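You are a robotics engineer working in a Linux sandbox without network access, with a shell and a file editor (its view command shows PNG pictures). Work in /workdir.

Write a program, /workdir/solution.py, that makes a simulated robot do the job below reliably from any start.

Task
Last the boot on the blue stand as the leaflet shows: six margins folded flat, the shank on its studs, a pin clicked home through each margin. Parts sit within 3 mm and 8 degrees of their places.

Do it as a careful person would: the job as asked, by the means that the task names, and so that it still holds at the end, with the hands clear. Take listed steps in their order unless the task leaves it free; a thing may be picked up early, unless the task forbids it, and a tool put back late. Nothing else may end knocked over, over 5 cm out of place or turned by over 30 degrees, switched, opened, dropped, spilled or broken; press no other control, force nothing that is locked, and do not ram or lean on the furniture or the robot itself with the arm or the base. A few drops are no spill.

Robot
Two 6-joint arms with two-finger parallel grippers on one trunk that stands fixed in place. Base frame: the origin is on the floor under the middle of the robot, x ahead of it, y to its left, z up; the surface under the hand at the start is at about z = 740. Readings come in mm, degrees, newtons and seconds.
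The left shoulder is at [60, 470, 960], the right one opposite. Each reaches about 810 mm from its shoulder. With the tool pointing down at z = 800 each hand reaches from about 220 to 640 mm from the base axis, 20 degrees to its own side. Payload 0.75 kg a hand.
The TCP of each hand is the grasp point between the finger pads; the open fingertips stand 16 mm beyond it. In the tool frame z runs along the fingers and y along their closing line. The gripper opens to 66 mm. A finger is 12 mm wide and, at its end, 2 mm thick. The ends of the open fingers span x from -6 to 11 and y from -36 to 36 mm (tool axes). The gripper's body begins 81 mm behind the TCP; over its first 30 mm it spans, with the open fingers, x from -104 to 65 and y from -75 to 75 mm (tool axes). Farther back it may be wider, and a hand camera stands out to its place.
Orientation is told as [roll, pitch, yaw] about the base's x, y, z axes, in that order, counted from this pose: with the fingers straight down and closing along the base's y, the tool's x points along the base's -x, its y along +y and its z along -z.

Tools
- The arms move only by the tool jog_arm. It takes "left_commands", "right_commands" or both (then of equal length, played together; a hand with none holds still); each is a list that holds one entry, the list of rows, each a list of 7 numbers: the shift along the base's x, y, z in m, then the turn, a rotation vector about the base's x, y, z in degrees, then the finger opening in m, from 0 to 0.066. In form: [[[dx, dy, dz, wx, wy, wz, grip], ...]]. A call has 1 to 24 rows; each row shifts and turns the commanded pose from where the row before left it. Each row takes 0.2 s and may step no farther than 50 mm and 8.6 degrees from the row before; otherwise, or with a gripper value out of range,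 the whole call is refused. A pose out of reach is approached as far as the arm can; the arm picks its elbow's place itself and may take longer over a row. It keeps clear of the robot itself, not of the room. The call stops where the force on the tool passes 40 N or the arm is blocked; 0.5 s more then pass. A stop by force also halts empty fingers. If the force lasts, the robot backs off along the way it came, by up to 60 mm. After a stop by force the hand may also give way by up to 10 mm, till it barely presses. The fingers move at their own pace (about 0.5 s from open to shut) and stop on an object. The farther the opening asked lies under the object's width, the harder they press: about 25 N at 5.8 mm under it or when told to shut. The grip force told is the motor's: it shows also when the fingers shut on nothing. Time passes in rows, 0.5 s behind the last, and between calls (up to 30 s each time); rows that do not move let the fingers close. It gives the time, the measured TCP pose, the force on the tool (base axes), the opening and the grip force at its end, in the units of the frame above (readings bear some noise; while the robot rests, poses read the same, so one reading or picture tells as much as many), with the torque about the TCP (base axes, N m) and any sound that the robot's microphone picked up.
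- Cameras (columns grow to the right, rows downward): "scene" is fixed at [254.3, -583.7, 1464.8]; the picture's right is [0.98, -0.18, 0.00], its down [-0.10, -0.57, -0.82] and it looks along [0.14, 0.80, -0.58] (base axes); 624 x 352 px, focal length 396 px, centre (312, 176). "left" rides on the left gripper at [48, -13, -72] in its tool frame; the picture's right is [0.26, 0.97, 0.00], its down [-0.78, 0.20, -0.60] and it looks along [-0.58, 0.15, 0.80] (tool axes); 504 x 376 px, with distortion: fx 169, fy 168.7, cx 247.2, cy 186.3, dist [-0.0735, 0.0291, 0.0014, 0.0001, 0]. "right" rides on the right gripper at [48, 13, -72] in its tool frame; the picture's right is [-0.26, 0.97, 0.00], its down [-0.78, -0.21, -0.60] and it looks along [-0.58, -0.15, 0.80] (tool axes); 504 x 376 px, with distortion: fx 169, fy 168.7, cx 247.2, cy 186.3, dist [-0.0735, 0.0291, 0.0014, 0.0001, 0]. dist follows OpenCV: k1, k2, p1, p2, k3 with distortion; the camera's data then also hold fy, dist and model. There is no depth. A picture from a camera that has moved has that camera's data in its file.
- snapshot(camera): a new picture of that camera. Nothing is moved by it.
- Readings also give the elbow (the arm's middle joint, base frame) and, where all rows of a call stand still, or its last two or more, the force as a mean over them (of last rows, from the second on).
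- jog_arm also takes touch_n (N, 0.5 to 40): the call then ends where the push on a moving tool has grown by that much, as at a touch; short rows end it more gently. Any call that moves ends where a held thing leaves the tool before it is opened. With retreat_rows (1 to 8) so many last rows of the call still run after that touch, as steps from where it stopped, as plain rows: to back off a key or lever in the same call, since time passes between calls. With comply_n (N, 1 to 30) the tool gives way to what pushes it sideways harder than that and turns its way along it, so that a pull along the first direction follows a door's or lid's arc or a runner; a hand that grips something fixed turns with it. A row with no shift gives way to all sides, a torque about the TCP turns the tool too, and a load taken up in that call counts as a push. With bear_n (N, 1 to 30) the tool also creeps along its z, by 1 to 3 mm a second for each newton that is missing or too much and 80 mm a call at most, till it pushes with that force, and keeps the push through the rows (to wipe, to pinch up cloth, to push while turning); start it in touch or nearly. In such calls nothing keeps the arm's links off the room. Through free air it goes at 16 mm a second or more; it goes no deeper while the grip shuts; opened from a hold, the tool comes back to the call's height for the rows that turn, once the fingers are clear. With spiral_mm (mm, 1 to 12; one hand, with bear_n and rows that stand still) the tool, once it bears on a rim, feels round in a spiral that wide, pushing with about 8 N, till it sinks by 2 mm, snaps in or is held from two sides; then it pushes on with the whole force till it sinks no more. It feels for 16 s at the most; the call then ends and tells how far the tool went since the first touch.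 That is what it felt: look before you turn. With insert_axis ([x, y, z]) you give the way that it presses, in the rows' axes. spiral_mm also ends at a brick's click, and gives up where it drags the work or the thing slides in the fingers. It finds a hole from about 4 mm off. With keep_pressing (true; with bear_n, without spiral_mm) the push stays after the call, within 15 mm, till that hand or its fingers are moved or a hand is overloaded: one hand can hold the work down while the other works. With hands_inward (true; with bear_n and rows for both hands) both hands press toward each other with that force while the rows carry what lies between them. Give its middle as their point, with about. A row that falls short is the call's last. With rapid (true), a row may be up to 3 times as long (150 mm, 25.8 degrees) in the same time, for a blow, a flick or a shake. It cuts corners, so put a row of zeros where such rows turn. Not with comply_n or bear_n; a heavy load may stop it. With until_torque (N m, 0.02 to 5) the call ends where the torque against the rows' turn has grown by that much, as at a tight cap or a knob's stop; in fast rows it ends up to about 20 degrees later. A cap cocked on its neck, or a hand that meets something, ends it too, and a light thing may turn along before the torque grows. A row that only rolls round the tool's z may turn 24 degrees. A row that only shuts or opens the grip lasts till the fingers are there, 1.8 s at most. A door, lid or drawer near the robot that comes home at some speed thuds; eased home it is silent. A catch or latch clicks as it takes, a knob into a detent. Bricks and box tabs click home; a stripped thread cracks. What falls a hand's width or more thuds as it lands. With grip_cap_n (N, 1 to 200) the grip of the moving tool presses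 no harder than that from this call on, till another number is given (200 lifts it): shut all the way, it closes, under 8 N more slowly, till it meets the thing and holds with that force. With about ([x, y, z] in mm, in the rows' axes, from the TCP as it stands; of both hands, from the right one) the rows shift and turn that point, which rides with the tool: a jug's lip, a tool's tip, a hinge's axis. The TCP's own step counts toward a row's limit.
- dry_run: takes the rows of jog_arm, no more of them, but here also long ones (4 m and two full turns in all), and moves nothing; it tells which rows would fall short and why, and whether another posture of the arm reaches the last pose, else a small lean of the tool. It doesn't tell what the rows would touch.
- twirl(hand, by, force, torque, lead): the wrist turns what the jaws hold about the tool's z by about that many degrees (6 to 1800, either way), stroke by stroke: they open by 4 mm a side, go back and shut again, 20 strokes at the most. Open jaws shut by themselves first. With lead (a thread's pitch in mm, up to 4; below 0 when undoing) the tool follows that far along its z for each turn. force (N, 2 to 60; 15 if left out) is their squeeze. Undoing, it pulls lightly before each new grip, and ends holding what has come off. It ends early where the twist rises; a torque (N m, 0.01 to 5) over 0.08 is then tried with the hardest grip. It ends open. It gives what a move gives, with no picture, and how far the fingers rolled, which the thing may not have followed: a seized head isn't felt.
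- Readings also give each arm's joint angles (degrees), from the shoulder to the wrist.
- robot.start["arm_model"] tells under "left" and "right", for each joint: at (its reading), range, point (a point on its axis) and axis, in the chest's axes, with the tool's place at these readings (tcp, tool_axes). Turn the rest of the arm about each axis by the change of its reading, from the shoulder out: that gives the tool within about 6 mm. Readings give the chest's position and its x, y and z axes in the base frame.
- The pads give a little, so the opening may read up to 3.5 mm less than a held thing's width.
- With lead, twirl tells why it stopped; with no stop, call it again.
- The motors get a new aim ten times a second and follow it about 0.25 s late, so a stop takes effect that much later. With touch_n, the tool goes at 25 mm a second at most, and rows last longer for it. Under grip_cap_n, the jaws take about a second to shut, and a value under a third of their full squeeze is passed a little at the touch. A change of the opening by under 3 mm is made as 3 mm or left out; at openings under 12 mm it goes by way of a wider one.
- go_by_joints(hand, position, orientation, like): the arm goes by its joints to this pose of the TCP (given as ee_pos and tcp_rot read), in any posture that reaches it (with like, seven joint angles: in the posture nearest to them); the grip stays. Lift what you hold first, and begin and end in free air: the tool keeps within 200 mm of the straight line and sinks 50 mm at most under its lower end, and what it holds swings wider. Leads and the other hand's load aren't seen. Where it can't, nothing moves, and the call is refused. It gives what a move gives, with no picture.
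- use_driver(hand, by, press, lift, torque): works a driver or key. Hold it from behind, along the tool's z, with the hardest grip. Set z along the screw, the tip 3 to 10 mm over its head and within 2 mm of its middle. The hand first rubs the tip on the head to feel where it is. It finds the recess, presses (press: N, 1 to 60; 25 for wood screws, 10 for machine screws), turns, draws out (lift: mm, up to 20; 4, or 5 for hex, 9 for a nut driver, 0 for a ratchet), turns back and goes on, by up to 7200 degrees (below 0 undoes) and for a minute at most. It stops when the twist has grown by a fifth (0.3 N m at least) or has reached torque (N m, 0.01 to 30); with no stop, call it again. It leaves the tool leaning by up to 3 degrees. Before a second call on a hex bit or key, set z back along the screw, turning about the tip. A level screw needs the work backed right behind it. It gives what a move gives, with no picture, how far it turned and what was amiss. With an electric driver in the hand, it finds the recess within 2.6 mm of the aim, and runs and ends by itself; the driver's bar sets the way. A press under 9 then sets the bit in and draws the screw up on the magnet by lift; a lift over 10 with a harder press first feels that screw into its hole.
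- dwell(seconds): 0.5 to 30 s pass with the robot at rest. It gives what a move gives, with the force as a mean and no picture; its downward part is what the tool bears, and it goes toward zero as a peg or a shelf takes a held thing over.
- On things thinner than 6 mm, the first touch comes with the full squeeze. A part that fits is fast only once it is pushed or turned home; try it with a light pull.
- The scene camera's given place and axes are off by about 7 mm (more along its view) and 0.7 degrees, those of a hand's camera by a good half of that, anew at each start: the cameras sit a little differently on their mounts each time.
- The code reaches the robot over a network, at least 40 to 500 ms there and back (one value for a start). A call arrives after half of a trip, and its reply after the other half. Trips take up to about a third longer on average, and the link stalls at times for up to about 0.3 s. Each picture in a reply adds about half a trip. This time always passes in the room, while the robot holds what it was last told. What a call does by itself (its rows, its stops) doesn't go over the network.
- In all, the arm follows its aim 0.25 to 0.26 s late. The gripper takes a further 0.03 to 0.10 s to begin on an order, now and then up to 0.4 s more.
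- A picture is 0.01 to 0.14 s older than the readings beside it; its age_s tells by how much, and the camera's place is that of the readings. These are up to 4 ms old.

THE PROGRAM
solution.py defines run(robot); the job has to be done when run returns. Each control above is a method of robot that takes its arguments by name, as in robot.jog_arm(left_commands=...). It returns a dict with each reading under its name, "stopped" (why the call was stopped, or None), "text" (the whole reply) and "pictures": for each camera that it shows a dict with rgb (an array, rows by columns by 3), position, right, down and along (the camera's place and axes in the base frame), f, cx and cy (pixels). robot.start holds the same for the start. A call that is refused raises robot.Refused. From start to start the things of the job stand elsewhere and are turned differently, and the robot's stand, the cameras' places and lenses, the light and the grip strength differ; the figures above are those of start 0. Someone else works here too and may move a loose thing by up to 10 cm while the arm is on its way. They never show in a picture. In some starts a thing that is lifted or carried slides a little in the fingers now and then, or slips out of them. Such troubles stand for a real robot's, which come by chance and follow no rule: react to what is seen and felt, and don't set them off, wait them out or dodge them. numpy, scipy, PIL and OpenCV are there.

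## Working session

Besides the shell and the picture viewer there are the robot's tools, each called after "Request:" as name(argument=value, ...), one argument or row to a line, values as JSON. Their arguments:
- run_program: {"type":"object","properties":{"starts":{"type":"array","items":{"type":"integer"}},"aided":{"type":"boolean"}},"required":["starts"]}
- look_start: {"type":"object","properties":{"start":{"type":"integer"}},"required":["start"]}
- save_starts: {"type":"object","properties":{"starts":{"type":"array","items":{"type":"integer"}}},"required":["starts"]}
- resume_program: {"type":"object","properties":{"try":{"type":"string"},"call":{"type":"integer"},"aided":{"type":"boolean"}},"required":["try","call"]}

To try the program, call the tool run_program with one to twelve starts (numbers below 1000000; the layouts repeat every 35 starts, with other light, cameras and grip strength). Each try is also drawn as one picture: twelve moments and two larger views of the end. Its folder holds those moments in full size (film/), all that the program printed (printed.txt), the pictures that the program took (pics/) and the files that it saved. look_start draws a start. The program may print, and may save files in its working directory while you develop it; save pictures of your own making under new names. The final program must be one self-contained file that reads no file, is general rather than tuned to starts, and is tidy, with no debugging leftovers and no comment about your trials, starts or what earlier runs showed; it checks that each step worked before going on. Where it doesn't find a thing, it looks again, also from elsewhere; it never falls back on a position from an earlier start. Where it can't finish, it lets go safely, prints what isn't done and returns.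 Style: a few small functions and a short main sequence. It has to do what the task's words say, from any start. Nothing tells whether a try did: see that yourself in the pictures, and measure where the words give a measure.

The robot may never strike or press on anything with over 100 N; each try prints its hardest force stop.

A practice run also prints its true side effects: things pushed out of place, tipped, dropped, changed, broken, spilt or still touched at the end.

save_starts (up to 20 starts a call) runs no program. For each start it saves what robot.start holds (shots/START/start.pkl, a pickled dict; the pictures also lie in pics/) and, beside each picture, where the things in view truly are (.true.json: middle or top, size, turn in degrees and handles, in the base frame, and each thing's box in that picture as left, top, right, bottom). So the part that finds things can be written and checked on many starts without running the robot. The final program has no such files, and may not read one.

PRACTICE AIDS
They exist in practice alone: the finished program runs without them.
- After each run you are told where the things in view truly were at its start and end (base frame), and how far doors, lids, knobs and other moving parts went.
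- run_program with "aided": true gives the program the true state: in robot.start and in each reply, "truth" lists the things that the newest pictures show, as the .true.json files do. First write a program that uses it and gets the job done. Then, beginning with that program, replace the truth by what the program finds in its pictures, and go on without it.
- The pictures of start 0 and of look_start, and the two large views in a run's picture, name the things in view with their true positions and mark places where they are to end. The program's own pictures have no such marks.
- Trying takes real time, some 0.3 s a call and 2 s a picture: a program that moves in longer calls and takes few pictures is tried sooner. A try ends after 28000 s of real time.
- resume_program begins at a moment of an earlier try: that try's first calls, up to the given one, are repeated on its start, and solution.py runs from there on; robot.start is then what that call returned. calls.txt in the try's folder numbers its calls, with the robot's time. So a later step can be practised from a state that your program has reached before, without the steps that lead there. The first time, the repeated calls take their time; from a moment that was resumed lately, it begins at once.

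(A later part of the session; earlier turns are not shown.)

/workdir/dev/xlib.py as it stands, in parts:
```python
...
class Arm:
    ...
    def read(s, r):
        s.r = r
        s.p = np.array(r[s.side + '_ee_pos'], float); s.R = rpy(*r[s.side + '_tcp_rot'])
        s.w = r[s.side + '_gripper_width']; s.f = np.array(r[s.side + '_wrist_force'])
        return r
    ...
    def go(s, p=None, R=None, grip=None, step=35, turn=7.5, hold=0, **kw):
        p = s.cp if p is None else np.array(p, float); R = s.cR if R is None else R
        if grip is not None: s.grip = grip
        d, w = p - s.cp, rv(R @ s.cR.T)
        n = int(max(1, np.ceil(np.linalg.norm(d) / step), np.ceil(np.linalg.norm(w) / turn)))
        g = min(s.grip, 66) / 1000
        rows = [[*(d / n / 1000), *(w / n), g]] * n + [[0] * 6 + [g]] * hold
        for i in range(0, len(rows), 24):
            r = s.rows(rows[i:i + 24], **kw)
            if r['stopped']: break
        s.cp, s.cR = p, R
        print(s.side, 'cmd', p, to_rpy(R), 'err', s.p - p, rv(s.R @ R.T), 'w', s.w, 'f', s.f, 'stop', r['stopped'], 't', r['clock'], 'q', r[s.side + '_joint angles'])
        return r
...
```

```bash
cd /workdir; cat > dev/kin.py <<'E'
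import numpy as np
from scipy.spatial.transform import Rotation as Rot
R0 = np.diag([-1., 1., -1.])
def rpy(r, p, y): return Rot.from_euler('xyz', [r, p, y], degrees=True).as_matrix() @ R0
def rv(R): return Rot.from_matrix(R).as_rotvec(degrees=True)
def mat(v): return Rot.from_rotvec(v, degrees=True).as_matrix()
J6=[0,1,3,4,5,6]
class Kin:
    def __init__(s, m, chest=(0,0,960)):
        s.at=np.array(m['at'])[J6]; s.pt=np.array(m['point'])[J6]+chest; a=np.array(m['axis'])[J6]; s.ax=a/np.linalg.norm(a,axis=1)[:,None]
        s.p0=np.array(m['tcp'])+chest; s.R0=Rot.from_matrix(np.array(m['tool_axes']).T).as_matrix()
    def fk(s,q):
        R=np.eye(3); t=np.zeros(3); A=[];P=[]
        for j in range(6):
            A.append(R@s.ax[j]); P.append(R@s.pt[j]+t)
            Q=mat(s.ax[j]*(q[j]-s.at[j]))
            t=t+R@(s.pt[j]-Q@s.pt[j]); R=R@Q
        p=R@s.p0+t; A=np.array(A);P=np.array(P)
        J=np.vstack([np.cross(A,p-P).T*np.pi/180,A.T])
        return p,R@s.R0,J
    def ik(s,p,R,q):
        q=np.array(q,float)
        for i in range(30):
            a,B,J=s.fk(q); e=np.r_[p-a,rv(R@B.T)]
            if np.abs(e).max()<1e-3: break
            d=np.linalg.solve(J,e); q+=d*min(1,15/np.abs(d).max())
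        return q
E
cat > dev/a2.py <<'E'
import pickle,sys; sys.path.insert(0,'dev')
from kin import *
import matplotlib; matplotlib.use('Agg'); import matplotlib.pyplot as plt
np.set_printoptions(precision=2,suppress=True,linewidth=160)
D,am=pickle.load(open(sys.argv[1],'rb'))
K={s:Kin(am[s]) for s in am}
rows=[]
for tag,side,cp,cR,r in D:
    q=np.array(r[side+'_joint angles'])[J6]; k=K[side]
    p,R,J=k.fk(q)
    pm=np.array(r[side+'_ee_pos']); Rm=rpy(*r[side+'_tcp_rot'])
    qm=k.ik(pm,Rm,q); qc=k.ik(cp,cR,q)
    W=np.r_[np.array(r[side+'_wrist_force'])*1e-3*180/np.pi,r[side+'_wrist_torque']]
    rows.append(np.r_[q,qm,qc,J.T@W,p-pm,pm-cp])
A=np.array(rows); print(np.abs(A[:,24:27]).max(0), np.abs(A[:,:6]-A[:,6:12]).max(0))
f,ax=plt.subplots(6,2,figsize=(17,13),gridspec_kw=dict(width_ratios=[4,1]))
for j in range(6):
    ax[j,0].plot(A[:,12+j]-A[:,6+j],'.-'); ax[j,0].plot(np.clip(np.diff(A[:,12+j],prepend=0),-1,1),'r.',ms=3); ax[j,0].plot(np.clip(np.diff(A[:,6+j],prepend=0),-1,1),'g.',ms=3);ax[j,0].grid()
    ax[j,1].scatter(A[:,12+j]-A[:,6+j],A[:,18+j],c=np.arange(len(A)),s=6)
plt.tight_layout(); plt.savefig('v/a.png',dpi=90)
E
python3 dev/a2.py runs/005_start0/D.pkl
```

```text
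Traceback (most recent call last):
  File "/workdir/dev/a2.py", line 3, in <module>
    import matplotlib; matplotlib.use('Agg'); import matplotlib.pyplot as plt
    ^^^^^^^^^^^^^^^^^
ModuleNotFoundError: No module named 'matplotlib'
```

```bash
cd /workdir; cat > dev/plot.py <<'E'
import numpy as np, cv2
COL=[(200,0,0),(0,0,220),(0,150,0),(0,140,200),(160,0,160),(90,90,90)]
def panel(series,w=1100,h=190,title='',line=True):
    im=np.full((h,w,3),255,np.uint8)
    S=[(np.arange(len(s)),np.asarray(s,float)) if not isinstance(s,tuple) else (np.asarray(s[0],float),np.asarray(s[1],float)) for s in series]
    x0,x1=min(np.nanmin(s[0]) for s in S),max(np.nanmax(s[0]) for s in S); y0,y1=min(np.nanmin(s[1]) for s in S),max(np.nanmax(s[1]) for s in S)
    X=lambda x:int(45+(x-x0)/(x1-x0+1e-9)*(w-55)); Y=lambda y:int(h-16-(y-y0)/(y1-y0+1e-9)*(h-24))
    def ticks(a,b):
        st=10**np.floor(np.log10((b-a+1e-9)/2)); st*=2 if (b-a)/st>10 else 1
        return np.arange(np.ceil(a/st),np.floor(b/st)+1)*st
    for y in ticks(y0,y1): cv2.line(im,(45,Y(y)),(w,Y(y)),(225,225,225) if abs(y)>1e-9 else (150,150,150)); cv2.putText(im,f'{y:.3g}',(1,Y(y)+4),0,0.38,(0,0,0))
    for x in ticks(x0,x1): cv2.line(im,(X(x),0),(X(x),h-16),(235,235,235)); cv2.putText(im,f'{x:.4g}',(X(x)-8,h-3),0,0.38,(0,0,0))
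    for k,(x,y) in enumerate(S):
        P=[(X(a),Y(b)) for a,b in zip(x,y) if np.isfinite(b)]
        if line is True or (line is not False and k in line): cv2.polylines(im,[np.array(P)],False,COL[k%6],1,cv2.LINE_AA)
        for p in P: cv2.circle(im,p,2,COL[k%6],-1)
    cv2.putText(im,title,(50,14),0,0.45,(0,0,0))
    return im
E
python3 - <<'E'
import re
s=open('/workdir/dev/a2.py').read()
s=s.replace("import matplotlib; matplotlib.use('Agg'); import matplotlib.pyplot as plt","from plot import *")
s=s[:s.index('f,ax=')]+'''
cv2.imwrite('v/a.png',np.vstack([np.hstack([panel([A[:,12+j]-A[:,6+j],np.clip(np.diff(A[:,12+j],prepend=0),-1,1),np.clip(np.diff(A[:,6+j],prepend=0),-1,1)],w=1400,line=[0],title=f'joint {j+1}: cmd-meas (blue), dcmd (red), dmeas (green)'),panel([(A[:,12+j]-A[:,6+j],A[:,18+j])],w=300,line=False)]) for j in range(6)]))
'''
open('/workdir/dev/a2.py','w').write(s)
E
python3 dev/a2.py runs/005_start0/D.pkl
```

```text
[0.63 0.77 0.93] [0.08 0.12 0.2  0.21 0.15 0.21]
```

View /workdir/v/a.png

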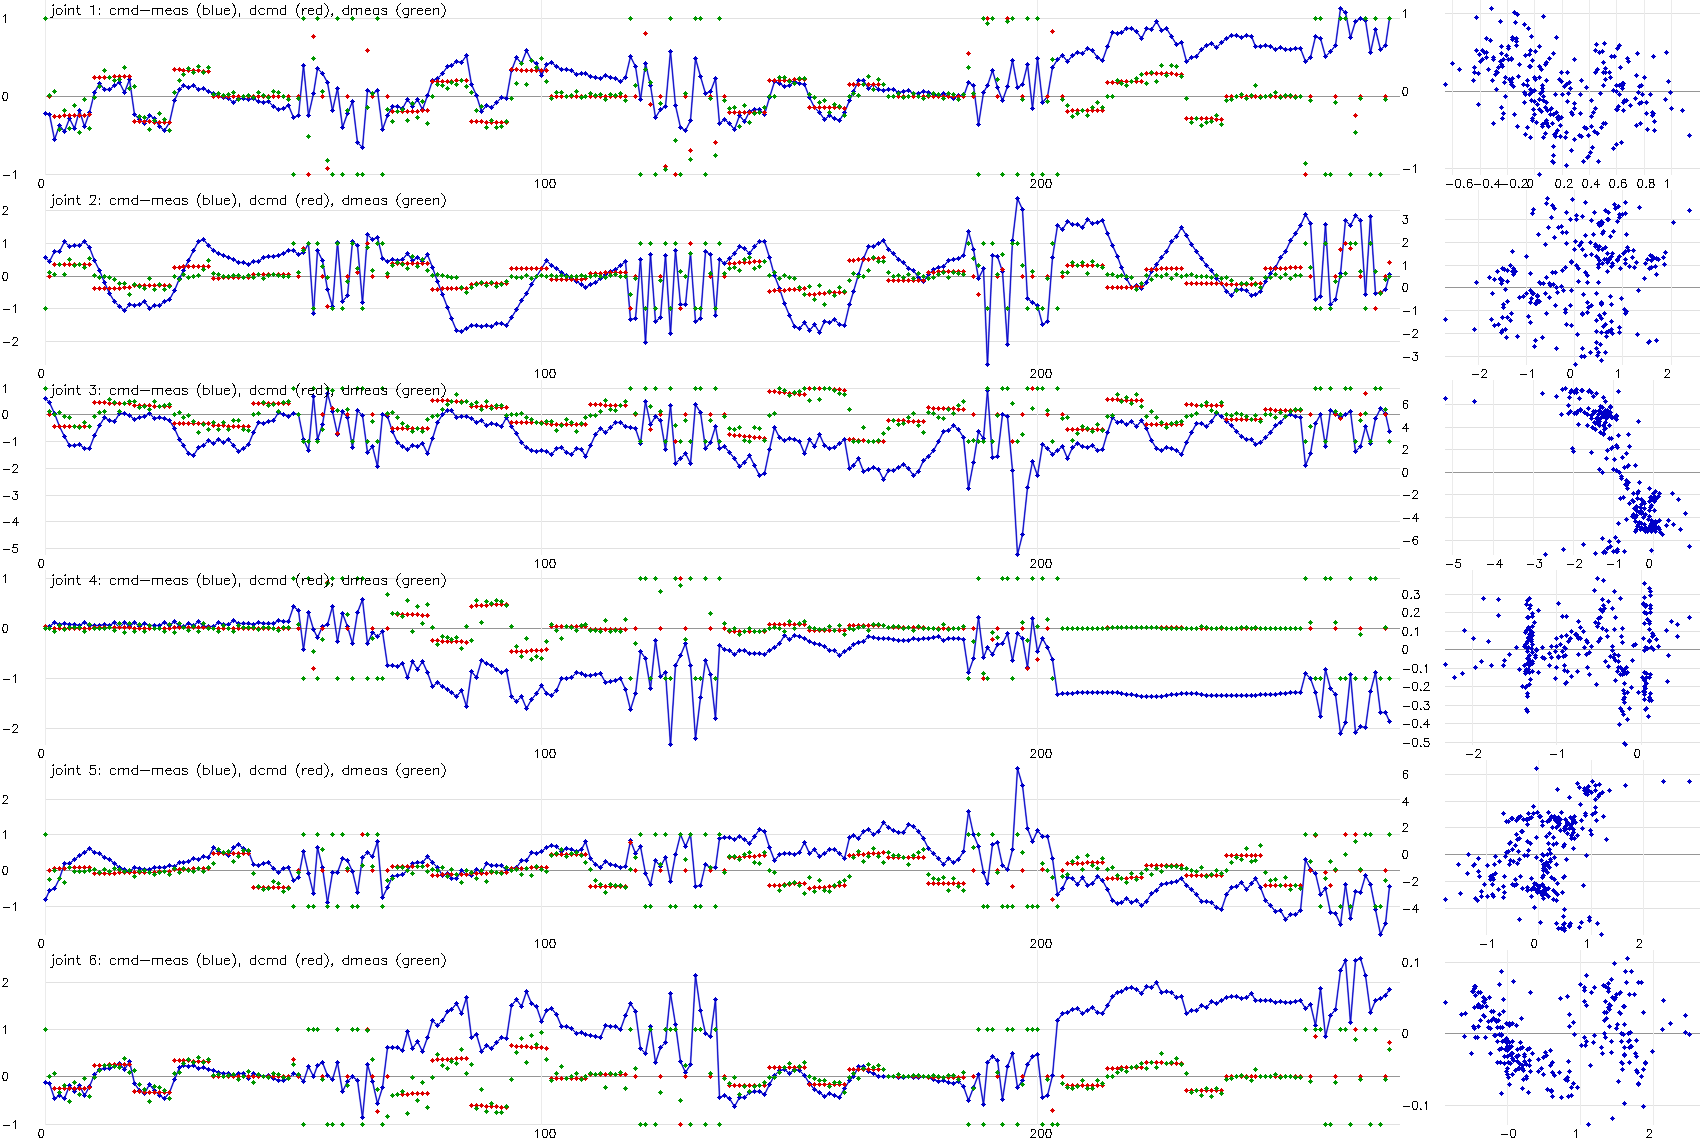

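```bash
cd /workdir; cat >> dev/a2.py <<'E'
for i in range(0,52):
    r=D[i][4]; s=D[i][1]
    print(i,D[i][0],A[i,6:12]-A[0,6:12],'e',A[i,12:18]-A[i,6:12],r[s+'_wrist_force'],r[s+'_wrist_torque'], round(r['clock'],1))
E
python3 dev/a2.py runs/005_start1/D.pkl
```

```text
[0.71 0.81 0.83] [0.11 0.13 0.23 0.25 0.15 0.3 ]
0 base [0. 0. 0. 0. 0. 0.] e [-0.12 -1.33  0.76  0.03 -0.49 -0.22] [13.0, -10.9, 4.7] [0.24, 0.2, 0.01] 3.5
1 hold [-0.04 -0.3   0.32  0.02 -0.3  -0.24] e [-0.09 -1.03  0.44  0.01 -0.19  0.01] [11.1, -10.2, 4.0] [0.2, 0.2, 0.02] 4.8
2 step [-0.14 -0.33  0.35  0.02 -0.3  -0.34] e [-0.24 -0.64 -0.02  0.01 -0.12 -0.14] [3.8, -3.3, -1.0] [0.17, 0.15, 0.01] 5.6
3 step [-0.51 -0.26  0.25  0.02 -0.27 -0.61] e [-0.13 -0.34 -0.35  0.01 -0.09 -0.13] [-2.6, 1.4, -5.3] [0.08, 0.04, 0.03] 6.3
4 step [-0.81 -0.3   0.08  0.03 -0.2  -0.91] e [-0.09  0.05 -0.6   0.   -0.09 -0.08] [-6.4, 4.1, -6.9] [-0.01, -0.08, 0.03] 7.1
5 step [-1.06 -0.32 -0.24  0.08 -0.28 -1.16] e [-0.08  0.44 -0.72 -0.05  0.06 -0.08] [-8.6, 5.6, -6.7] [-0.08, -0.16, 0.03] 7.9
6 step [-1.23 -0.36 -0.7   0.07 -0.29 -1.34] e [-0.16  0.84 -0.7  -0.03  0.14 -0.15] [-10.9, 8.3, -8.2] [-0.19, -0.28, 0.02] 8.6
7 step [-1.43 -0.11 -1.25  0.09 -0.13 -1.64] e [-0.2   0.96 -0.6  -0.05  0.06 -0.09] [-11.9, 8.8, -7.2] [-0.18, -0.28, 0.03] 9.4
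8 step [-1.62  0.23 -1.48  0.07 -0.09 -1.82] e [-0.26  0.99 -0.81 -0.04  0.1  -0.15] [-12.5, 7.8, -7.0] [-0.08, -0.1, 0.01] 10.2
9 step [-1.85  0.61 -1.94  0.07 -0.02 -2.05] e [-0.27  0.98 -0.81 -0.04  0.11 -0.16] [-12.0, 8.6, -6.7] [-0.12, -0.18, 0.05] 10.9
10 step [-1.82  0.6  -1.94  0.01 -0.08 -2.02] e [-0.05  0.62 -0.35  0.02  0.09  0.04] [-2.3, 2.2, -0.7] [-0.05, -0.12, 0.0] 11.8
11 step [-1.85  0.66 -1.99  0.07 -0.01 -2.06] e [ 0.22  0.2   0.14 -0.04 -0.06  0.33] [4.1, -2.7, 3.7] [0.01, -0.03, -0.05] 12.5
12 step [-1.59  0.61 -1.69  0.11 -0.05 -1.7 ] e [ 0.21 -0.13  0.29 -0.08 -0.1   0.22] [9.1, -5.4, 4.5] [-0.08, -0.17, -0.05] 13.3
13 step [-1.31  0.59 -1.21  0.06 -0.08 -1.41] e [ 0.17 -0.47  0.25 -0.03 -0.14  0.17] [11.4, -7.8, 3.9] [0.04, 0.01, -0.07] 14.1
14 step [-1.08  0.56 -0.89  0.09 -0.01 -1.19] e [ 0.19 -0.81  0.37 -0.06 -0.28  0.2 ] [13.0, -10.4, 4.3] [0.15, 0.11, -0.05] 14.8
15 step [-0.91  0.3  -0.54  0.01 -0.04 -1.01] e [ 0.27 -0.91  0.44  0.02 -0.32  0.27] [13.1, -10.2, 5.9] [0.12, 0.15, -0.01] 15.6
16 step [-0.54 -0.02 -0.14  0.08 -0.05 -0.65] e [ 0.16 -0.95  0.47 -0.05 -0.38  0.17] [14.1, -9.4, 4.9] [0.24, 0.24, -0.05] 16.3
17 step [-0.37 -0.46  0.28  0.08 -0.02 -0.48] e [ 0.24 -0.87  0.48 -0.05 -0.47  0.25] [14.0, -9.1, 4.8] [0.23, 0.26, -0.03] 17.1
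18 step [-0.28 -0.88  0.72  0.02 -0.12 -0.38] e [-0.16 -0.74  0.38  0.01 -0.42 -0.16] [13.6, -10.1, 4.7] [0.23, 0.3, 0.02] 17.9
19 step [-0.65 -1.09  0.98  0.1  -0.24 -0.76] e [-0.12 -0.82  0.45 -0.06 -0.35 -0.11] [12.5, -10.2, 4.0] [0.17, 0.16, 0.03] 18.6
20 step [-0.97 -1.37  1.43  0.01 -0.34 -1.07] e [-0.12 -0.83  0.34  0.02 -0.3  -0.12] [12.4, -10.9, 4.3] [0.22, 0.28, 0.02] 19.4
21 step [-1.35 -1.68  1.62  0.09 -0.28 -1.46] e [-0.07 -0.8   0.49 -0.05 -0.4  -0.06] [11.8, -10.9, 3.1] [0.07, 0.09, 0.0] 20.1
22 step [-1.51 -1.9   1.95  0.   -0.33 -1.71] e [-0.24 -0.86  0.47  0.03 -0.39 -0.14] [12.5, -10.1, 4.1] [0.23, 0.3, -0.04] 20.9
23 step [-1.92 -2.29  2.32  0.08 -0.37 -2.13] e [-0.17 -0.76  0.43 -0.05 -0.39 -0.06] [12.8, -10.7, 4.2] [0.25, 0.3, 0.01] 21.7
24 step [-2.22 -2.6   2.74  0.07 -0.48 -2.43] e [-0.21 -0.73  0.33 -0.04 -0.32 -0.1 ] [12.0, -10.6, 4.5] [0.27, 0.28, -0.01] 22.5
25 step [-2.58 -2.79  2.9   0.07 -0.45 -2.69] e [-0.19 -0.81  0.48 -0.04 -0.39 -0.18] [12.0, -9.9, 3.9] [0.24, 0.25, 0.05] 23.2
26 step [-2.58 -2.86  2.96  0.07 -0.44 -2.69] e [ 0.15 -0.47  0.11 -0.04 -0.36  0.16] [8.8, -5.5, 1.0] [0.22, 0.17, -0.05] 24.0
27 step [-2.23 -2.86  2.92  0.07 -0.4  -2.34] e [ 0.14 -0.19 -0.17 -0.04 -0.36  0.15] [0.6, 0.6, -2.5] [0.13, 0.12, -0.01] 24.8
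28 step [-1.88 -2.9   2.97  0.02 -0.49 -1.98] e [ 0.12  0.13 -0.54  0.01 -0.23  0.12] [-4.1, 3.7, -7.8] [0.06, -0.02, -0.02] 25.5
29 step [-1.67 -2.89  2.63  0.14 -0.5  -1.79] e [ 0.25  0.41 -0.53 -0.1  -0.18  0.27] [-6.8, 5.9, -7.2] [-0.06, -0.12, 0.03] 26.3
30 step [-1.35 -2.92  2.37  0.03 -0.51 -1.45] e [ 0.26  0.72 -0.6   0.   -0.12  0.26] [-8.6, 7.3, -6.5] [0.01, -0.02, -0.03] 27.1
31 step [-1.03 -2.84  2.11  0.05 -0.47 -1.13] e [ 0.26  0.93 -0.67 -0.02 -0.12  0.26] [-10.0, 8.2, -6.2] [0.01, -0.03, -0.05] 27.8
32 step [-0.66 -2.58  1.68  0.06 -0.45 -0.77] e [ 0.22  0.95 -0.58 -0.03 -0.09  0.22] [-10.9, 10.0, -6.4] [-0.06, -0.1, -0.03] 28.6
33 step [-0.4  -2.37  1.35  0.08 -0.47 -0.51] e [ 0.28  1.04 -0.59 -0.05 -0.02  0.28] [-9.7, 10.0, -7.7] [-0.16, -0.24, -0.02] 29.4
34 step [-0.27 -2.15  0.75  0.08 -0.08 -0.38] e [ 0.15  0.76 -0.4  -0.04  0.07  0.15] [-11.1, 10.3, -7.9] [-0.24, -0.28, -0.07] 30.2
35 step [-0.2  -2.21  0.23  0.06  0.64 -0.3 ] e [ 0.07  0.76 -0.29 -0.03 -0.19  0.08] [-9.8, 9.2, -7.9] [-0.22, -0.28, -0.07] 31.0
36 step [-0.17 -2.21 -0.07  0.05  1.07 -0.27] e [ 0.05  0.7  -0.41 -0.01 -0.15  0.05] [-9.1, 7.2, -7.8] [-0.25, -0.28, -0.01] 31.8
37 step [-0.18 -2.17 -0.53  0.06  1.36 -0.28] e [ 0.05  0.61 -0.37 -0.03  0.04  0.06] [-9.4, 8.3, -7.9] [-0.22, -0.28, 0.0] 32.5
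38 step [-0.14 -2.16 -0.93  0.05  1.89 -0.34] e [ 0.01  0.55 -0.39 -0.01 -0.02  0.11] [-8.1, 8.2, -7.7] [-0.25, -0.29, 0.02] 33.3
39 step [-0.19 -2.22 -1.4   0.06  2.27 -0.39] e [ 0.06  0.56 -0.35 -0.03  0.07  0.16] [-10.5, 9.0, -7.9] [-0.2, -0.3, -0.04] 34.1
40 step [-0.12 -2.17 -1.74  0.05  2.71 -0.32] e [-0.    0.48 -0.44 -0.01  0.1   0.1 ] [-8.7, 7.9, -9.1] [-0.21, -0.3, 0.0] 34.8
41 step [-0.16 -2.14 -2.2   0.05  3.13 -0.36] e [ 0.04  0.41 -0.42 -0.01  0.15  0.14] [-8.3, 7.8, -8.9] [-0.24, -0.29, -0.02] 35.6
42 step [-0.16 -2.16 -2.2   0.06  3.01 -0.36] e [ 0.04  0.46  0.02 -0.03 -0.2   0.14] [1.7, -0.6, 3.6] [0.21, 0.27, -0.02] 36.4
43 step [-0.16 -2.15 -2.18  0.09  2.71 -0.37] e [ 0.04  0.5   0.43 -0.06 -0.37  0.14] [3.4, -2.9, 7.0] [0.25, 0.24, 0.01] 37.1
44 step [-0.16 -2.1  -1.86  0.09  2.34 -0.37] e [ 0.04  0.49  0.54 -0.06 -0.47  0.14] [3.6, -2.8, 7.8] [0.22, 0.28, -0.03] 37.9
45 step [-0.16 -2.09 -1.48  0.09  1.95 -0.37] e [ 0.04  0.53  0.59 -0.06 -0.56  0.15] [4.5, -2.6, 6.7] [0.26, 0.33, -0.01] 38.6
46 step [-0.16 -2.17 -0.81  0.11  1.22 -0.27] e [ 0.04  0.67  0.34 -0.07 -0.3   0.05] [4.4, -3.7, 7.7] [0.22, 0.31, 0.0] 39.4
47 step [-0.13 -2.16 -0.6   0.04  0.92 -0.24] e [ 0.01  0.71  0.54 -0.01 -0.46  0.01] [2.7, -2.1, 6.8] [0.19, 0.31, -0.04] 40.2
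48 step [-0.16 -2.12 -0.13  0.03  0.55 -0.26] e [ 0.03  0.73  0.48  0.01 -0.57  0.04] [3.8, -1.8, 6.3] [0.22, 0.32, 0.01] 40.9
49 step [-0.14 -2.09  0.21  0.04  0.04 -0.24] e [ 0.01  0.76  0.55 -0.01 -0.53  0.02] [2.7, -1.2, 6.7] [0.27, 0.31, -0.02] 41.7
50 rand [-2.94 -0.08  2.33  6.75 -4.82  0.17] e [-0.26  1.3   0.11  0.34 -0.49 -0.05] [1.6, -3.0, 6.4] [0.27, 0.23, -0.11] 42.7
51 hold [-3.04 -0.    2.35  6.96 -4.83  0.14] e [-0.16  1.22  0.1   0.12 -0.49 -0.01] [-0.4, -1.3, 6.4] [0.32, 0.22, -0.09] 44.2
```

```bash
cd /workdir; cat > dev/a3.py <<'E'
import pickle,sys; sys.path.insert(0,'dev')
from kin import *
from plot import *
np.set_printoptions(precision=2,suppress=True,linewidth=160)
out=[]
for f in sys.argv[1:]:
  D,am=pickle.load(open(f,'rb'))
  K={s:Kin(am[s]) for s in am}
  rows=[]
  for tag,side,cp,cR,r in D:
    q=np.array(r[side+'_joint angles'])[J6]; k=K[side]
    p,R,J=k.fk(q)
    pm=np.array(r[side+'_ee_pos']); Rm=rpy(*r[side+'_tcp_rot'])
    qm=k.ik(pm,Rm,q); qc=k.ik(cp,cR,q)
    F=np.array(r[side+'_wrist_force']); T=np.array(r[side+'_wrist_torque'])
    Jp=J[:3]*1e-3*180/np.pi
    rows.append(np.r_[qc-qm,Jp.T@F,J[3:].T@T,side=='left'])
  A=np.array(rows)
  out.append(np.vstack([np.hstack([panel([(A[m,j],A[m,6+j]) for m in (slice(0,68),slice(68,136),slice(136,204),slice(204,None))],w=430,line=False,title=f'j{j+1} JpT F'),panel([(A[m,j],A[m,12+j]) for m in (slice(0,68),slice(68,136),slice(136,204),slice(204,None))],w=430,line=False,title='JwT T')]) for j in range(6)]))
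cv2.imwrite('v/a.png',np.hstack(out))
E
python3 dev/a3.py runs/005_start0/D.pkl runs/005_start1/D.pkl
```

```text
(no output)
```

View /workdir/v/a.png

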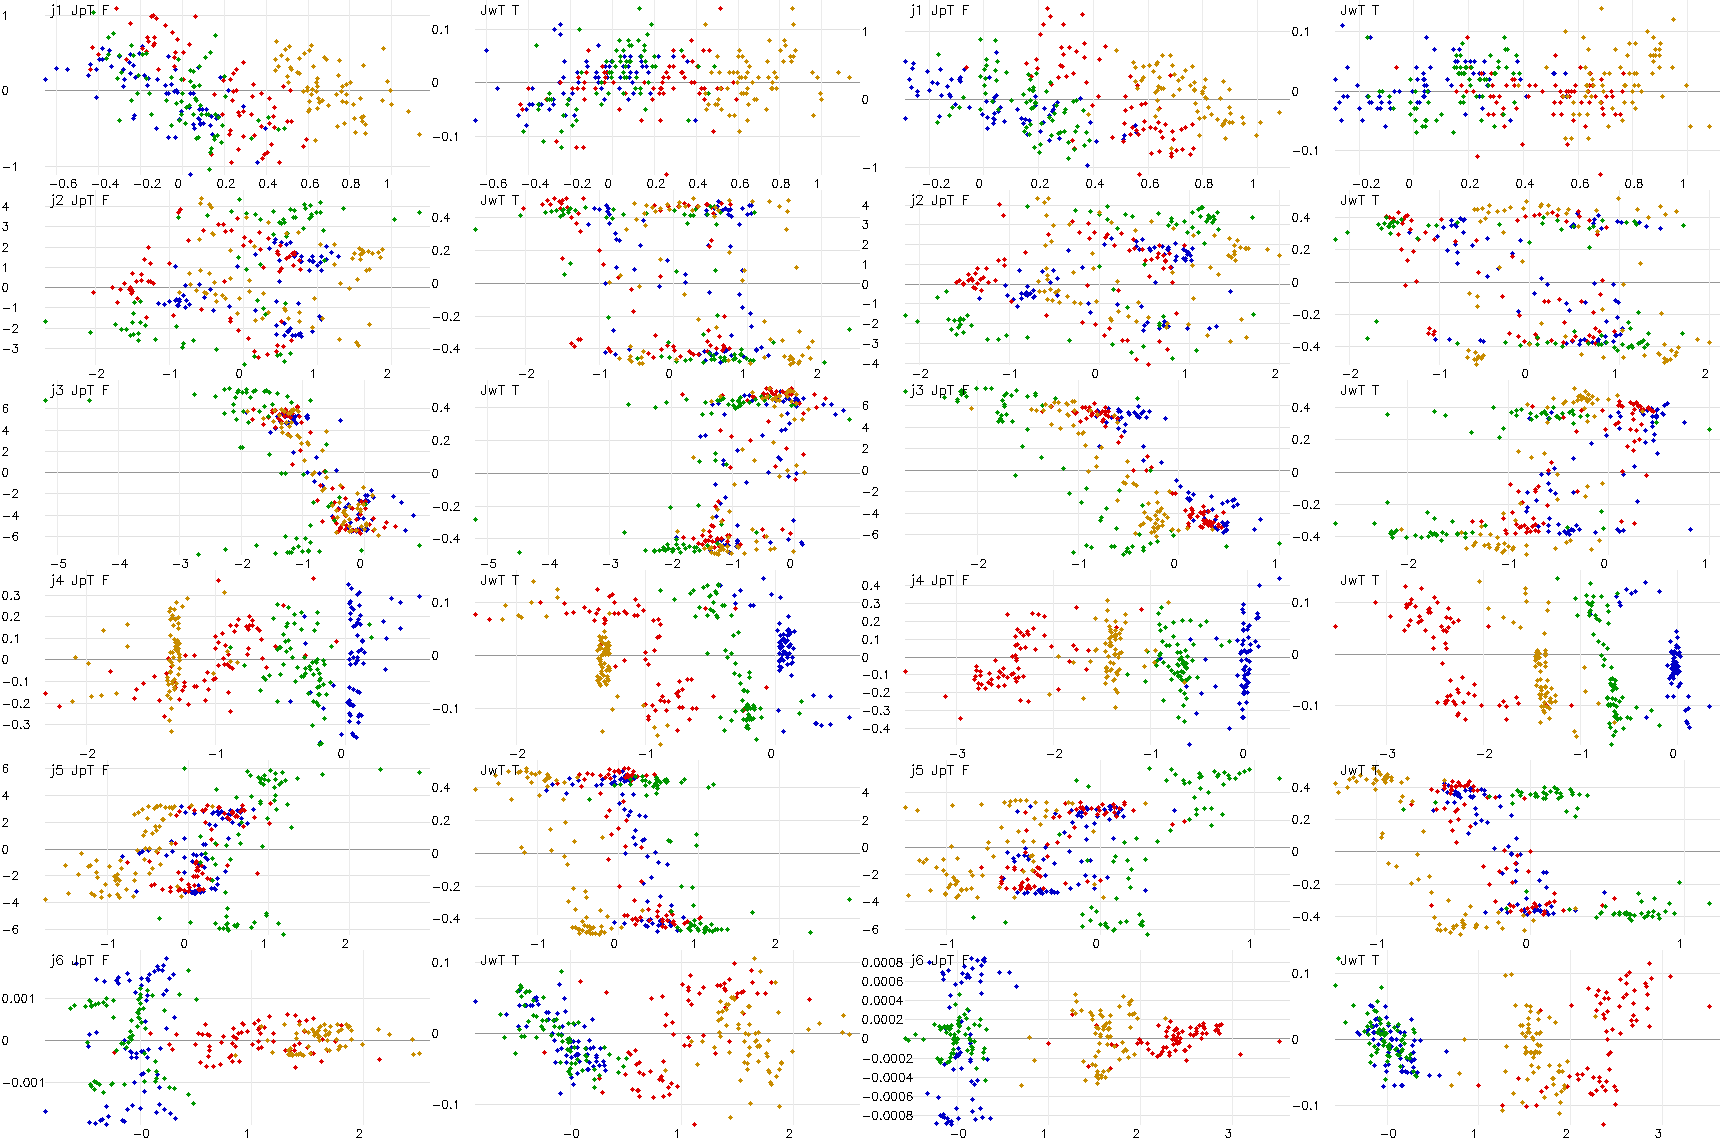

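```bash
cd /workdir; cat > dev/core.py <<'E'
import numpy as np, cv2, pickle, time
from scipy.spatial.transform import Rotation
np.set_printoptions(precision=2, suppress=True, linewidth=170)
RAD = np.pi / 180
DOWN = np.diag([-1., 1., -1.])
TOOL = np.array([[0, 0, 1.], [0, 1, 0], [-1, 0, 0]])
UPPER, BEND, FORE, HAND = 305.94, 11.31, 300., 199.8
LOW, HIGH = np.array([-170, -100, 6, -165, -100, -170.]), np.array([170, 67, 165, 165, 122, 170.])
def rx(a): c, s = np.cos(a * RAD), np.sin(a * RAD); return np.array([[1, 0, 0], [0, c, -s], [0, s, c]])
def ry(a): c, s = np.cos(a * RAD), np.sin(a * RAD); return np.array([[c, 0, s], [0, 1, 0], [-s, 0, c]])
def rz(a): c, s = np.cos(a * RAD), np.sin(a * RAD); return np.array([[c, -s, 0], [s, c, 0], [0, 0, 1]])
def rotvec(R): return cv2.Rodrigues(R)[0].ravel() / RAD
def turn(v): return cv2.Rodrigues(np.asarray(v, float) * RAD)[0]
def unit(v): return np.asarray(v, float) / np.linalg.norm(v)
def attitude(heading, tilt, roll=0.): return rz(heading) @ ry(-tilt) @ rx(roll) @ DOWN
SHOULDER = {'left': np.array([60, 470, 960.]), 'right': np.array([60, -470, 960.])}
def chain(side, q):
    A = rz(q[0]); B = A @ ry(q[1] + q[2] - 90); C = B @ rx(q[3]); R = C @ ry(q[4]) @ rx(q[5]) @ TOOL
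    S = SHOULDER[side]; E = S + UPPER * (A @ ry(q[1] + BEND))[:, 2]; W = E + FORE * B[:, 0]
    return W + HAND * R[:, 2], R, np.array([S, S, E, W, W, W]), np.array([A[:, 2], A[:, 1], A[:, 1], B[:, 0], C[:, 1], R[:, 2]])
def fk(side, q): return chain(side, q)[:2]
def jacobian(side, q, at=None):
    p, R, P, A = chain(side, q)
    return np.vstack([np.cross(A, (p if at is None else at) - P).T * RAD, A.T])
def ik(side, p, R):
    w = p - HAND * R[:, 2] - SHOULDER[side]; r, d = np.hypot(w[0], w[1]), np.linalg.norm(w)
    if not 60 < d < UPPER + FORE - 1: return None
    q0 = np.arctan2(w[1], w[0]) / RAD
    q1 = (np.arctan2(r, w[2]) - np.arccos((UPPER**2 + d * d - FORE**2) / (2 * UPPER * d))) / RAD - BEND
    q2 = np.arccos((d * d - UPPER**2 - FORE**2) / (2 * UPPER * FORE)) / RAD + BEND
    M = (rz(q0) @ ry(q1 + q2 - 90)).T @ R @ TOOL.T
    return np.array([q0, q1, q2, np.arctan2(M[1, 0], -M[2, 0]) / RAD, np.arccos(np.clip(M[0, 0], -1, 1)) / RAD, np.arctan2(M[0, 1], M[0, 2]) / RAD])
def within(q): return q is not None and (q > LOW).all() and (q < HIGH).all()
PLAY = np.array([0.18, 1.0, 0.55, 0.25, 0.28, 0.15])
LOG = []; MOVES = []
class Arm:
    def __init__(s, robot, side):
        s.robot, s.side = robot, side
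        s.sign = np.array([1, 1, 1, 1, 1, 1.]) if side == 'right' else np.array([-1, 1, 1, -1, 1, -1.])
        s.read(robot.start); s.grip = 66.; s.aim = ik(side, s.p, DOWN); s.bias = np.zeros(6); s.dir = np.zeros(6)
    def read(s, r):
        s.r = r; n = s.side
        s.p = np.array(r[n + '_ee_pos'], float); a = r[n + '_tcp_rot']; s.R = rz(a[2]) @ ry(a[1]) @ rx(a[0]) @ DOWN
        s.width = r[n + '_gripper_width']; s.force = np.array(r[n + '_wrist_force'])
        q = np.delete(r[n + '_joint angles'], 2) * s.sign
        p, R = fk(n, q); J = jacobian(n, q); W = np.array([1, 1, 1, 1, 1, 1.])[:, None]
        s.q = q + np.linalg.solve(J.T @ J + np.eye(6), J.T @ np.r_[s.p - p, rotvec(s.R @ R.T)])
        return r
    def play(s, path, hold=0, **kw):
        rows = []; p, R = fk(s.side, s.aim)
        for q in path:
            p2, R2 = fk(s.side, q); rows.append([*((p2 - p) / 1000), *rotvec(R2 @ R.T), s.grip / 1000]); p, R = p2, R2
        rows += [[0.] * 6 + [s.grip / 1000]] * hold
        for i in range(0, len(rows), 24):
            r = s.read(s.robot.jog_arm(**{s.side + '_commands': [[[float(x) for x in w] for w in rows[i:i + 24]]]}, **kw))
            if r['stopped']: print('STOP', r['stopped']); break
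        s.aim = np.array(path[-1]) if len(path) else s.aim
        MOVES.append((s.side, s.aim.copy(), s.q.copy(), s.force.copy(), r['clock']))
        return r
    def line(s, q, speed=1.):
        p, R = fk(s.side, s.aim); p2, R2 = fk(s.side, q)
        span = max(np.abs(q - s.aim).max() / 5, np.linalg.norm(p2 - p) / 28, np.linalg.norm(rotvec(R2 @ R.T)) / 5.5) / speed
        n = int(np.ceil(span + 0.6 * min(span, 2) + 1e-9))
        t = np.arange(1, n + 1) / n; t = 1 - (1 - t) ** 1.2
        return [s.aim + (q - s.aim) * k for k in t]
    def to(s, q, speed=1., hold=0):
        d = q - s.q; before = s.q.copy()
        go = np.abs(d) > 0.06
        aim = np.where(go, q + s.bias + np.sign(d) * PLAY, s.aim)
        r = s.play(s.line(aim, speed), hold)
        moved = go & (np.abs(s.q - before) > 0.12)
        s.bias += np.where(moved, (q - s.q) * 0.7, np.where(go, (q - s.q) * 0.7, 0)).clip(-1, 1)
        return r
    def snap(s, tag='', cam=None):
        r = s.robot.snapshot(camera=cam or s.side)
        LOG.append(dict(tag=tag, side=s.side, pic=r['pictures'][cam or s.side], truth=r.get('truth'), q=s.q.copy(), aim=s.aim.copy(), width=s.width, r={k: v for k, v in s.r.items() if k not in ('pictures', 'truth')}))
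        return r['pictures'][cam or s.side]
def save(): pickle.dump((LOG, MOVES), open('log.pkl', 'wb'))
E
cat > dev/e3.py <<'E'
BODY = np.array([[x, y, z] for x in (-104, 65) for y in (-75, 75) for z in (-81, -111)] + [[x, y, 16] for x in (-6, 11) for y in (-36, 36)], float)
def lowest(side, a, b):
    P = np.vstack([p + BODY @ R.T for p, R in (fk(side, a + (b - a) * t) for t in np.linspace(0, 1, 12))])
    return P[:, 2].min(), P[:, 0].max()
def run(robot):
    L, Rr = Arm(robot, 'left'), Arm(robot, 'right')
    print('fk', fk('left', L.q)[0] - L.p, fk('right', Rr.q)[0] - Rr.p, L.q, ik('left', L.p, L.R))
    rng = np.random.default_rng(1)
    c = np.mean([t['pivot'] for t in robot.start['truth'] if 'pivot' in t], 0)
    piv = {t['name']: t['pivot'] for t in robot.start['truth'] if 'pivot' in t}
    c = np.array(piv['near waist margin']) + [32, -30, 0]
    Rr.to(ik('right', np.array([300, -400, 1050.]), attitude(10, 0)))
    n = 0
    while n < 36:
        R = attitude(rng.uniform(-130, 70), rng.uniform(-25, 50), rng.uniform(-25, 25))
        cam = c - R @ unit([rng.uniform(-0.35, 0.0), rng.uniform(-0.15, 0.15), 1]) * rng.uniform(135, 230)
        q = ik('left', cam - R @ [48, -13, -72], R)
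        if not within(q) or q[4] < 20 or q[2] < 25 or abs(q[3]) > 100: continue
        z, x = lowest('left', L.q, q)
        if z < 962 or x > 690: continue
        L.to(q); e1 = L.q - q
        L.to(q, hold=1); print(n, q, e1, L.q - q, L.bias)
        L.snap('boot'); n += 1
        if n % 9 == 0:
            for j in (0, 3, 5, 4):
                for sg in (1, -1):
                    L.to(q + np.eye(6)[j] * sg * (1.5 if j == 0 else 3)); L.to(q, hold=1)
                    if n == 9 * (1 + (0, 3, 5, 4).index(j)): L.snap('back%d' % j)
    save()
    print('\n' * 3 + '.' * 2000)
E
cat dev/core.py dev/e3.py > solution.py
```

```text
(no output)
```

Request:
run_program(
  starts=[0,2],
  aided=true,
)

```text
start 0: the program ran to its end; ended at 299 s after 196 calls; force stops 0; side effects: none; picture: runs/006_start0/film.png
truly, at the start (base frame, mm): steel shank middle [493.0, 30.0, 762.0], turned -90.0 degrees; red lasting pin middle [311.0, 7.0, 746.0], turned 82.0 degrees; red lasting pin middle [574.0, 115.0, 746.0], turned -91.0 degrees; red lasting pin middle [383.0, -58.0, 746.0], turned 104.0 degrees; red lasting pin middle [324.0, 117.0, 746.0], turned -60.0 degrees; red lasting pin middle [454.0, -105.0, 746.0], turned -177.0 degrees; red lasting pin middle [297.0, 186.0, 746.0], turned 150.0 degrees; near waist margin middle [430.0, 274.0, 926.0], turned to 75.9 degrees (shut 0.0, open 80.0); near heel margin middle [434.0, 327.0, 926.0], turned to 77.1 degrees (shut 0.0, open 80.0); near ball margin middle [424.0, 221.0, 926.0], turned to 77.9 degrees (shut 0.0, open 80.0); far waist margin middle [496.0, 274.0, 926.0], turned to 74.1 degrees (shut 0.0, open 80.0); far heel margin middle [492.0, 327.0, 926.0], turned to 74.5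 degrees (shut 0.0, open 80.0); far ball margin middle [500.0, 221.0, 926.0], turned to 76.6 degrees (shut 0.0, open 80.0); pin block middle [448.0, 30.0, 750.0], turned -90.0 degrees; orange heel lift middle [460.0, -220.0, 744.0], turned -88.0 degrees; brown heel lift middle [369.0, -310.0, 744.0], turned -100.0 degrees
truly, at the end (base frame, mm): steel shank middle [493.0, 30.0, 762.0], turned -90.0 degrees; red lasting pin middle [311.0, 7.0, 746.0], turned 82.0 degrees; red lasting pin middle [574.0, 115.0, 746.0], turned -91.0 degrees; red lasting pin middle [383.0, -58.0, 746.0], turned 104.0 degrees; red lasting pin middle [324.0, 117.0, 746.0], turned -60.0 degrees; red lasting pin middle [297.0, 186.0, 746.0], turned 150.0 degrees; near heel margin middle [434.0, 327.0, 926.0], turned to 77.1 degrees (shut 0.0, open 80.0); near waist margin middle [430.0, 274.0, 926.0], turned to 75.9 degrees (shut 0.0, open 80.0); far heel margin middle [492.0, 327.0, 926.0], turned to 74.5 degrees (shut 0.0, open 80.0); far waist margin middle [496.0, 274.0, 926.0], turned to 74.1 degrees (shut 0.0, open 80.0); near ball margin middle [424.0, 221.0, 926.0], turned to 77.9 degrees (shut 0.0, open 80.0); far ball margin middle [500.0, 221.0, 926.0], turned to 76.6 degrees (shut 0.0, open 80.0); press bar middle [338.0, -495.0, 746.0], turned -90.0 degrees; brown heel lift middle [369.0, -310.0, 744.0], turned -100.0 degrees; pin block middle [448.0, 30.0, 750.0], turned -90.0 degrees; cream heel lift middle [550.0, -311.0, 744.0], turned -100.0 degrees
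truly, parts that move: near waist margin turns from 0 (shut) to 80 (open) degrees: 75.9 at the start, 75.9 to 75.9 on the way, 75.9 at the end; near heel margin turns from 0 (shut) to 80 (open) degrees: 77.1 at the start, 77.1 to 77.1 on the way, 77.1 at the end; near ball margin turns from 0 (shut) to 80 (open) degrees: 77.9 at the start, 77.9 to 77.9 on the way, 77.9 at the end; far waist margin turns from 0 (shut) to 80 (open) degrees: 74.1 at the start, 74.1 to 74.1 on the way, 74.1 at the end; far heel margin turns from 0 (shut) to 80 (open) degrees: 74.5 at the start, 74.5 to 74.5 on the way, 74.5 at the end; far ball margin turns from 0 (shut) to 80 (open) degrees: 76.6 at the start, 76.6 to 76.6 on the way, 76.6 at the end
-0.7  -0.34]
33 [-32.86  36.48  44.8    7.92 116.42 -95.16] [-0.45  0.64 -1.09  0.68  0.21  0.02] [-0.18  0.61 -0.49 -0.14  0.2  -0.17] [ 0.38 -1.58  0.77 -0.25 -0.99 -0.36]
34 [-19.85  34.77  44.55  -6.63 105.44 -15.69] [ 0.48 -0.13  1.01 -0.56 -0.6  -0.32] [ 0.08 -0.14  0.02  0.24 -0.08  0.16] [-0.02 -1.39  0.06 -0.02 -0.51 -0.24]
35 [-19.25  -4.47 101.09  -6.95  60.69  56.12] [ 0.05 -0.75 -0.35 -0.38  0.57 -0.02] [ 0.09 -0.21  0.59  0.04 -0.51  0.17] [-0.05 -0.72 -0.11  0.21 -0.55 -0.23]



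................................................................................................................................................................................................................................................................................................................................................................................................................................................................................................................................................................................................................................................................................................................................................................................................................................................................................................................................................................................................................................................................................................................................................................................................................................................................................................................................................................................................................................................................................................................................................................................................................................................................................................................................................................................................................................................................................................................................................................................................................................................................................

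start 2: the simulator could not run this start; take another
```

```bash
cd /workdir; ls runs; head -20 runs/006_start0/printed.txt
```

```text
002_start1
004_start0
005_start0
005_start1
006_start0
006_start2
fk [ 0.01 -0.01  0.  ] [0.02 0.03 0.01] [-36.64  -9.63  90.33   0.02  99.82 -36.52] [-36.63  -9.65  90.35   0.    99.8  -36.53]
0 [ -3.37  -5.9  119.43 -54.34  43.71  65.28] [ 0.25  0.45  0.26  0.11  0.75 -0.23] [-0.2  -0.06 -0.05 -0.16 -0.29  0.09] [-0.03 -0.27 -0.15  0.04 -0.32  0.1 ]
1 [-31.87  16.75  75.42   6.21  87.95 -67.77] [-0.07  0.49  0.02  0.23 -0.05  0.53] [-0.01  0.51 -0.36 -0.11  0.44  0.15] [ 0.03 -0.97 -0.16 -0.05 -0.29 -0.38]
2 [ -4.15  12.31  92.32 -36.71  70.66  74.01] [ 0.18 -0.08 -0.4   0.19  0.76 -0.96] [ 0.21 -0.04  0.26 -0.49  0.04  0.67] [-0.25 -0.89 -0.07  0.17 -0.85 -0.18]
3 [-33.27   9.48  77.65  11.36  85.39  56.45] [-0.21  0.2  -0.77 -0.45  0.17  0.33] [ 0.05 -0.05  0.37  0.1  -0.35  0.12] [-0.14 -1.    0.22  0.41 -0.72 -0.49]
4 [ -48.96   19.74   71.12   26.9   101.44 -109.29] [-0.36  0.11 -0.02  0.78 -0.01 -0.02] [-0.08  0.07 -0.14 -0.06  0.04 -0.2 ] [ 0.17 -1.12  0.23 -0.09 -0.71 -0.48]
5 [-14.35  26.67  56.88 -13.62 102.63 105.73] [ 0.27  0.27 -0.56 -0.47  0.5  -0.54] [ 0.1   0.22 -0.42  0.17  0.29 -0.35] [-0.09 -1.47  0.91  0.11 -1.27  0.15]
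6 [-34.15  36.52  39.91  14.92 114.53 -17.  ] [-0.04 -0.07 -0.04 -0.   -0.33  0.69] [-0.14 -0.05 -0.02  0.07 -0.32  0.14] [-0.06 -1.38  0.94  0.11 -0.81 -0.43]
7 [ -3.16  10.93  85.54 -37.7   80.05  99.81] [ 0.28 -0.44  0.93 -0.05  0.09 -0.48] [-0.08 -0.03  0.02 -0.12 -0.11 -0.14] [-0.2  -1.05  0.27  0.15 -0.79 -0.  ]
8 [-47.56  17.39  82.05  25.97  81.99  43.15] [-0.32 -0.22  0.11 -0.16 -0.27  0.37] [-0.06  0.21 -0.06 -0.03  0.08  0.11] [ 0.07 -1.05  0.24  0.28 -0.66 -0.34]
9 [-41.16  38.76  49.73  20.51 107.05  38.99] [ 0.19  0.01  0.1  -0.01 -0.24  0.07] [ 0.12  0.21 -0.33 -0.12  0.05 -0.08] [-0.09 -0.79 -0.1   0.36 -0.36 -0.49]
10 [-19.7    2.53  95.18 -16.49  59.76  69.64] [ 0.01 -0.21 -0.06  0.38  0.45 -0.18] [ 0.31  0.14  0.2  -0.36 -0.1   0.11] [-0.1  -0.74 -0.06  0.35 -0.61 -0.45]
11 [-34.63  20.98  63.02   7.25  99.65 -82.84] [-0.34  0.29 -0.28  0.67 -0.06 -0.15] [-0.28  0.28 -0.27  0.29  0.52 -0.38] [ 0.34 -1.14  0.33 -0.32 -0.93 -0.08]
12 [-17.66  21.64  70.93  -9.77  95.55 -26.71] [ 0.33 -0.01  0.28 -0.13 -0.53 -0.02] [ 0.17 -0.02  0.15 -0.02 -0.29 -0.01] [-0.02 -1.13  0.03 -0.22 -0.35 -0.06]
13 [-15.52  25.4   64.13 -22.16  97.66  92.9 ] [ 0.11  0.19 -0.59 -0.59  0.86 -0.32] [ 0.   -0.19  0.81  0.   -0.32  0.41] [-0.1  -1.13 -0.12  0.19 -0.73 -0.12]
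14 [-38.9   27.26  67.74  23.8   97.93 -84.84] [-0.4  -0.26  0.39  0.52 -0.25  0.32] [-0.15 -0.09 -0.05 -0.01 -0.01 -0.1 ] [ 0.29 -0.89 -0.36 -0.16 -0.55 -0.28]
15 [-24.38  -1.01  97.07  -6.15  71.42 -93.01] [-0.   -0.03 -0.65  0.27  0.2  -0.53] [-0.   -0.23 -0.14  0.15 -0.09 -0.31] [ 0.29 -0.87  0.2  -0.46 -0.64  0.32]
16 [-16.83  31.97  53.95 -12.76 104.81 -29.35] [ 0.4  -0.3   0.73 -0.4  -0.57  0.26] [ 0.17  0.15 -0.19  0.01  0.24  0.34] [-0.11 -0.76 -0.18 -0.18 -0.41 -0.1 ]
17 [-41.73  -6.43 118.06  39.72  46.63 -55.29] [-0.22 -0.55 -0.02 -0.61  0.11  0.58] [-0.02 -0.14  0.34  0.26 -0.23 -0.04] [ 0.05 -0.27 -0.17  0.06 -0.32 -0.48]
18 [-30.82  43.57  31.13   7.86 117.86  79.22] [ 0.43  0.98 -0.72 -0.39  0.19 -0.25] [-0.1   0.67  0.38  0.09 -0.2  -0.06] [ 0.05 -1.32 -0.08  0.35 -0.56 -0.14]
```

```bash
cd /workdir; ls -la runs/006_start2 runs/006_start0 | head -30; cat runs/006_start2/printed.txt 2>/dev/null | cut -c1-200 | tail -5; ls runs/006_start2/pics | tail -3; tail -3 runs/006_start2/calls.txt; ps aux --sort=-%cpu | head -5
```

```text
runs/006_start0:
total 26040
drwxr-xr-x 4 agent agent     4096 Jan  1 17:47 .
drwxr-xr-x 8 agent agent     4096 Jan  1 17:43 ..
-rw-r--r-- 1 agent agent     3794 Jan  1  1970 calls.txt
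drwxr-xr-x 2 agent agent     4096 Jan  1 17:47 film
-rw-r--r-- 1 agent agent  1345409 Jan  1  1970 film.png
-rw-r--r-- 1 agent agent 25280005 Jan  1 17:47 log.pkl
drwxr-xr-x 2 agent agent     4096 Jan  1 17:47 pics
-rw-r--r-- 1 agent agent     7930 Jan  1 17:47 printed.txt
-rw-r--r-- 1 agent agent     6649 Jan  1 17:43 solution.py

runs/006_start2:
total 40
drwxr-xr-x 4 agent agent  4096 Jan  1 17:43 .
drwxr-xr-x 8 agent agent  4096 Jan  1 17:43 ..
drwxr-xr-x 2 agent agent 12288 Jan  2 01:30 .link
drwxr-xr-x 2 agent agent  4096 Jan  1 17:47 pics
-rw-r--r-- 1 agent agent  5771 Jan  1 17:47 printed.txt
-rw-r--r-- 1 agent agent  6649 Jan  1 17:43 solution.py
30 [-20.68  29.02  63.78 -35.02  85.6   72.3 ] [-0.21  0.05  0.22  0.85 -0.45 -1.41] [ 0.05  0.65 -0.93 -0.03  0.75 -0.56] [-0.39 -0.78  0.93  0.17 -1.66  0.33]
31 [-32.13  36.75  50.12 -12.96  93.45  62.87] [-0.1   0.3   0.24 -0.19 -0.18  0.51] [ 0.1   0.39 -0.3   0.11  0.21  0.21] [-0.39 -1.26  0.97  0.23 -1.68 -0.18]
32 [-32.37  39.86  32.72  -9.04 106.61  63.07] [-0.16  0.3  -0.56 -0.15 -0.03 -0.39] [ 0.1   0.35 -0.82  0.07  0.62 -0.2 ] [-0.35 -1.71  1.94  0.28 -1.66 -0.03]
33 [-52.83   1.    95.54  32.45  60.82 -69.07] [-0.41 -1.17  1.67  0.   -0.73  0.73] [ 0.23 -0.47  0.77  0.13 -0.67  0.33] [-0.22 -0.57  0.4   0.28 -0.67 -0.77]
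34 [-31.47  38.35  46.37 -12.21  94.55  58.54] [ 0.13  0.71 -0.54  0.    0.65 -0.96] [ 0.02  0.66  0.19 -0.37  0.03  0.05] [-0.33 -1.52  0.65  0.28 -1.15 -0.14]
201_left.png
205_left.json
205_left.png
USER       PID %CPU %MEM    VSZ   RSS TTY      STAT START   TIME COMMAND
root         1  0.1  0.3  64660 12684 ?        S<Ll Jan01   0:56 /process_api --firecracker-init --addr 0.0.0.0:2024 --max-ws-buffer-size 32768 --block-local-connections --log-vsock-port 5002 --control-vsock-port 5001 --listen-vsock-port 2024 --tcp-readiness-only --auth-required
root      1651  0.0  0.0      0     0 ?        I    01:30   0:00 [kworker/1:2-events]
root        41  0.0  0.0      0     0 ?        S    Jan01   0:02 [kcompactd0]tail: cannot open 'runs/006_start2/calls.txt' for reading: No such file or directory
```

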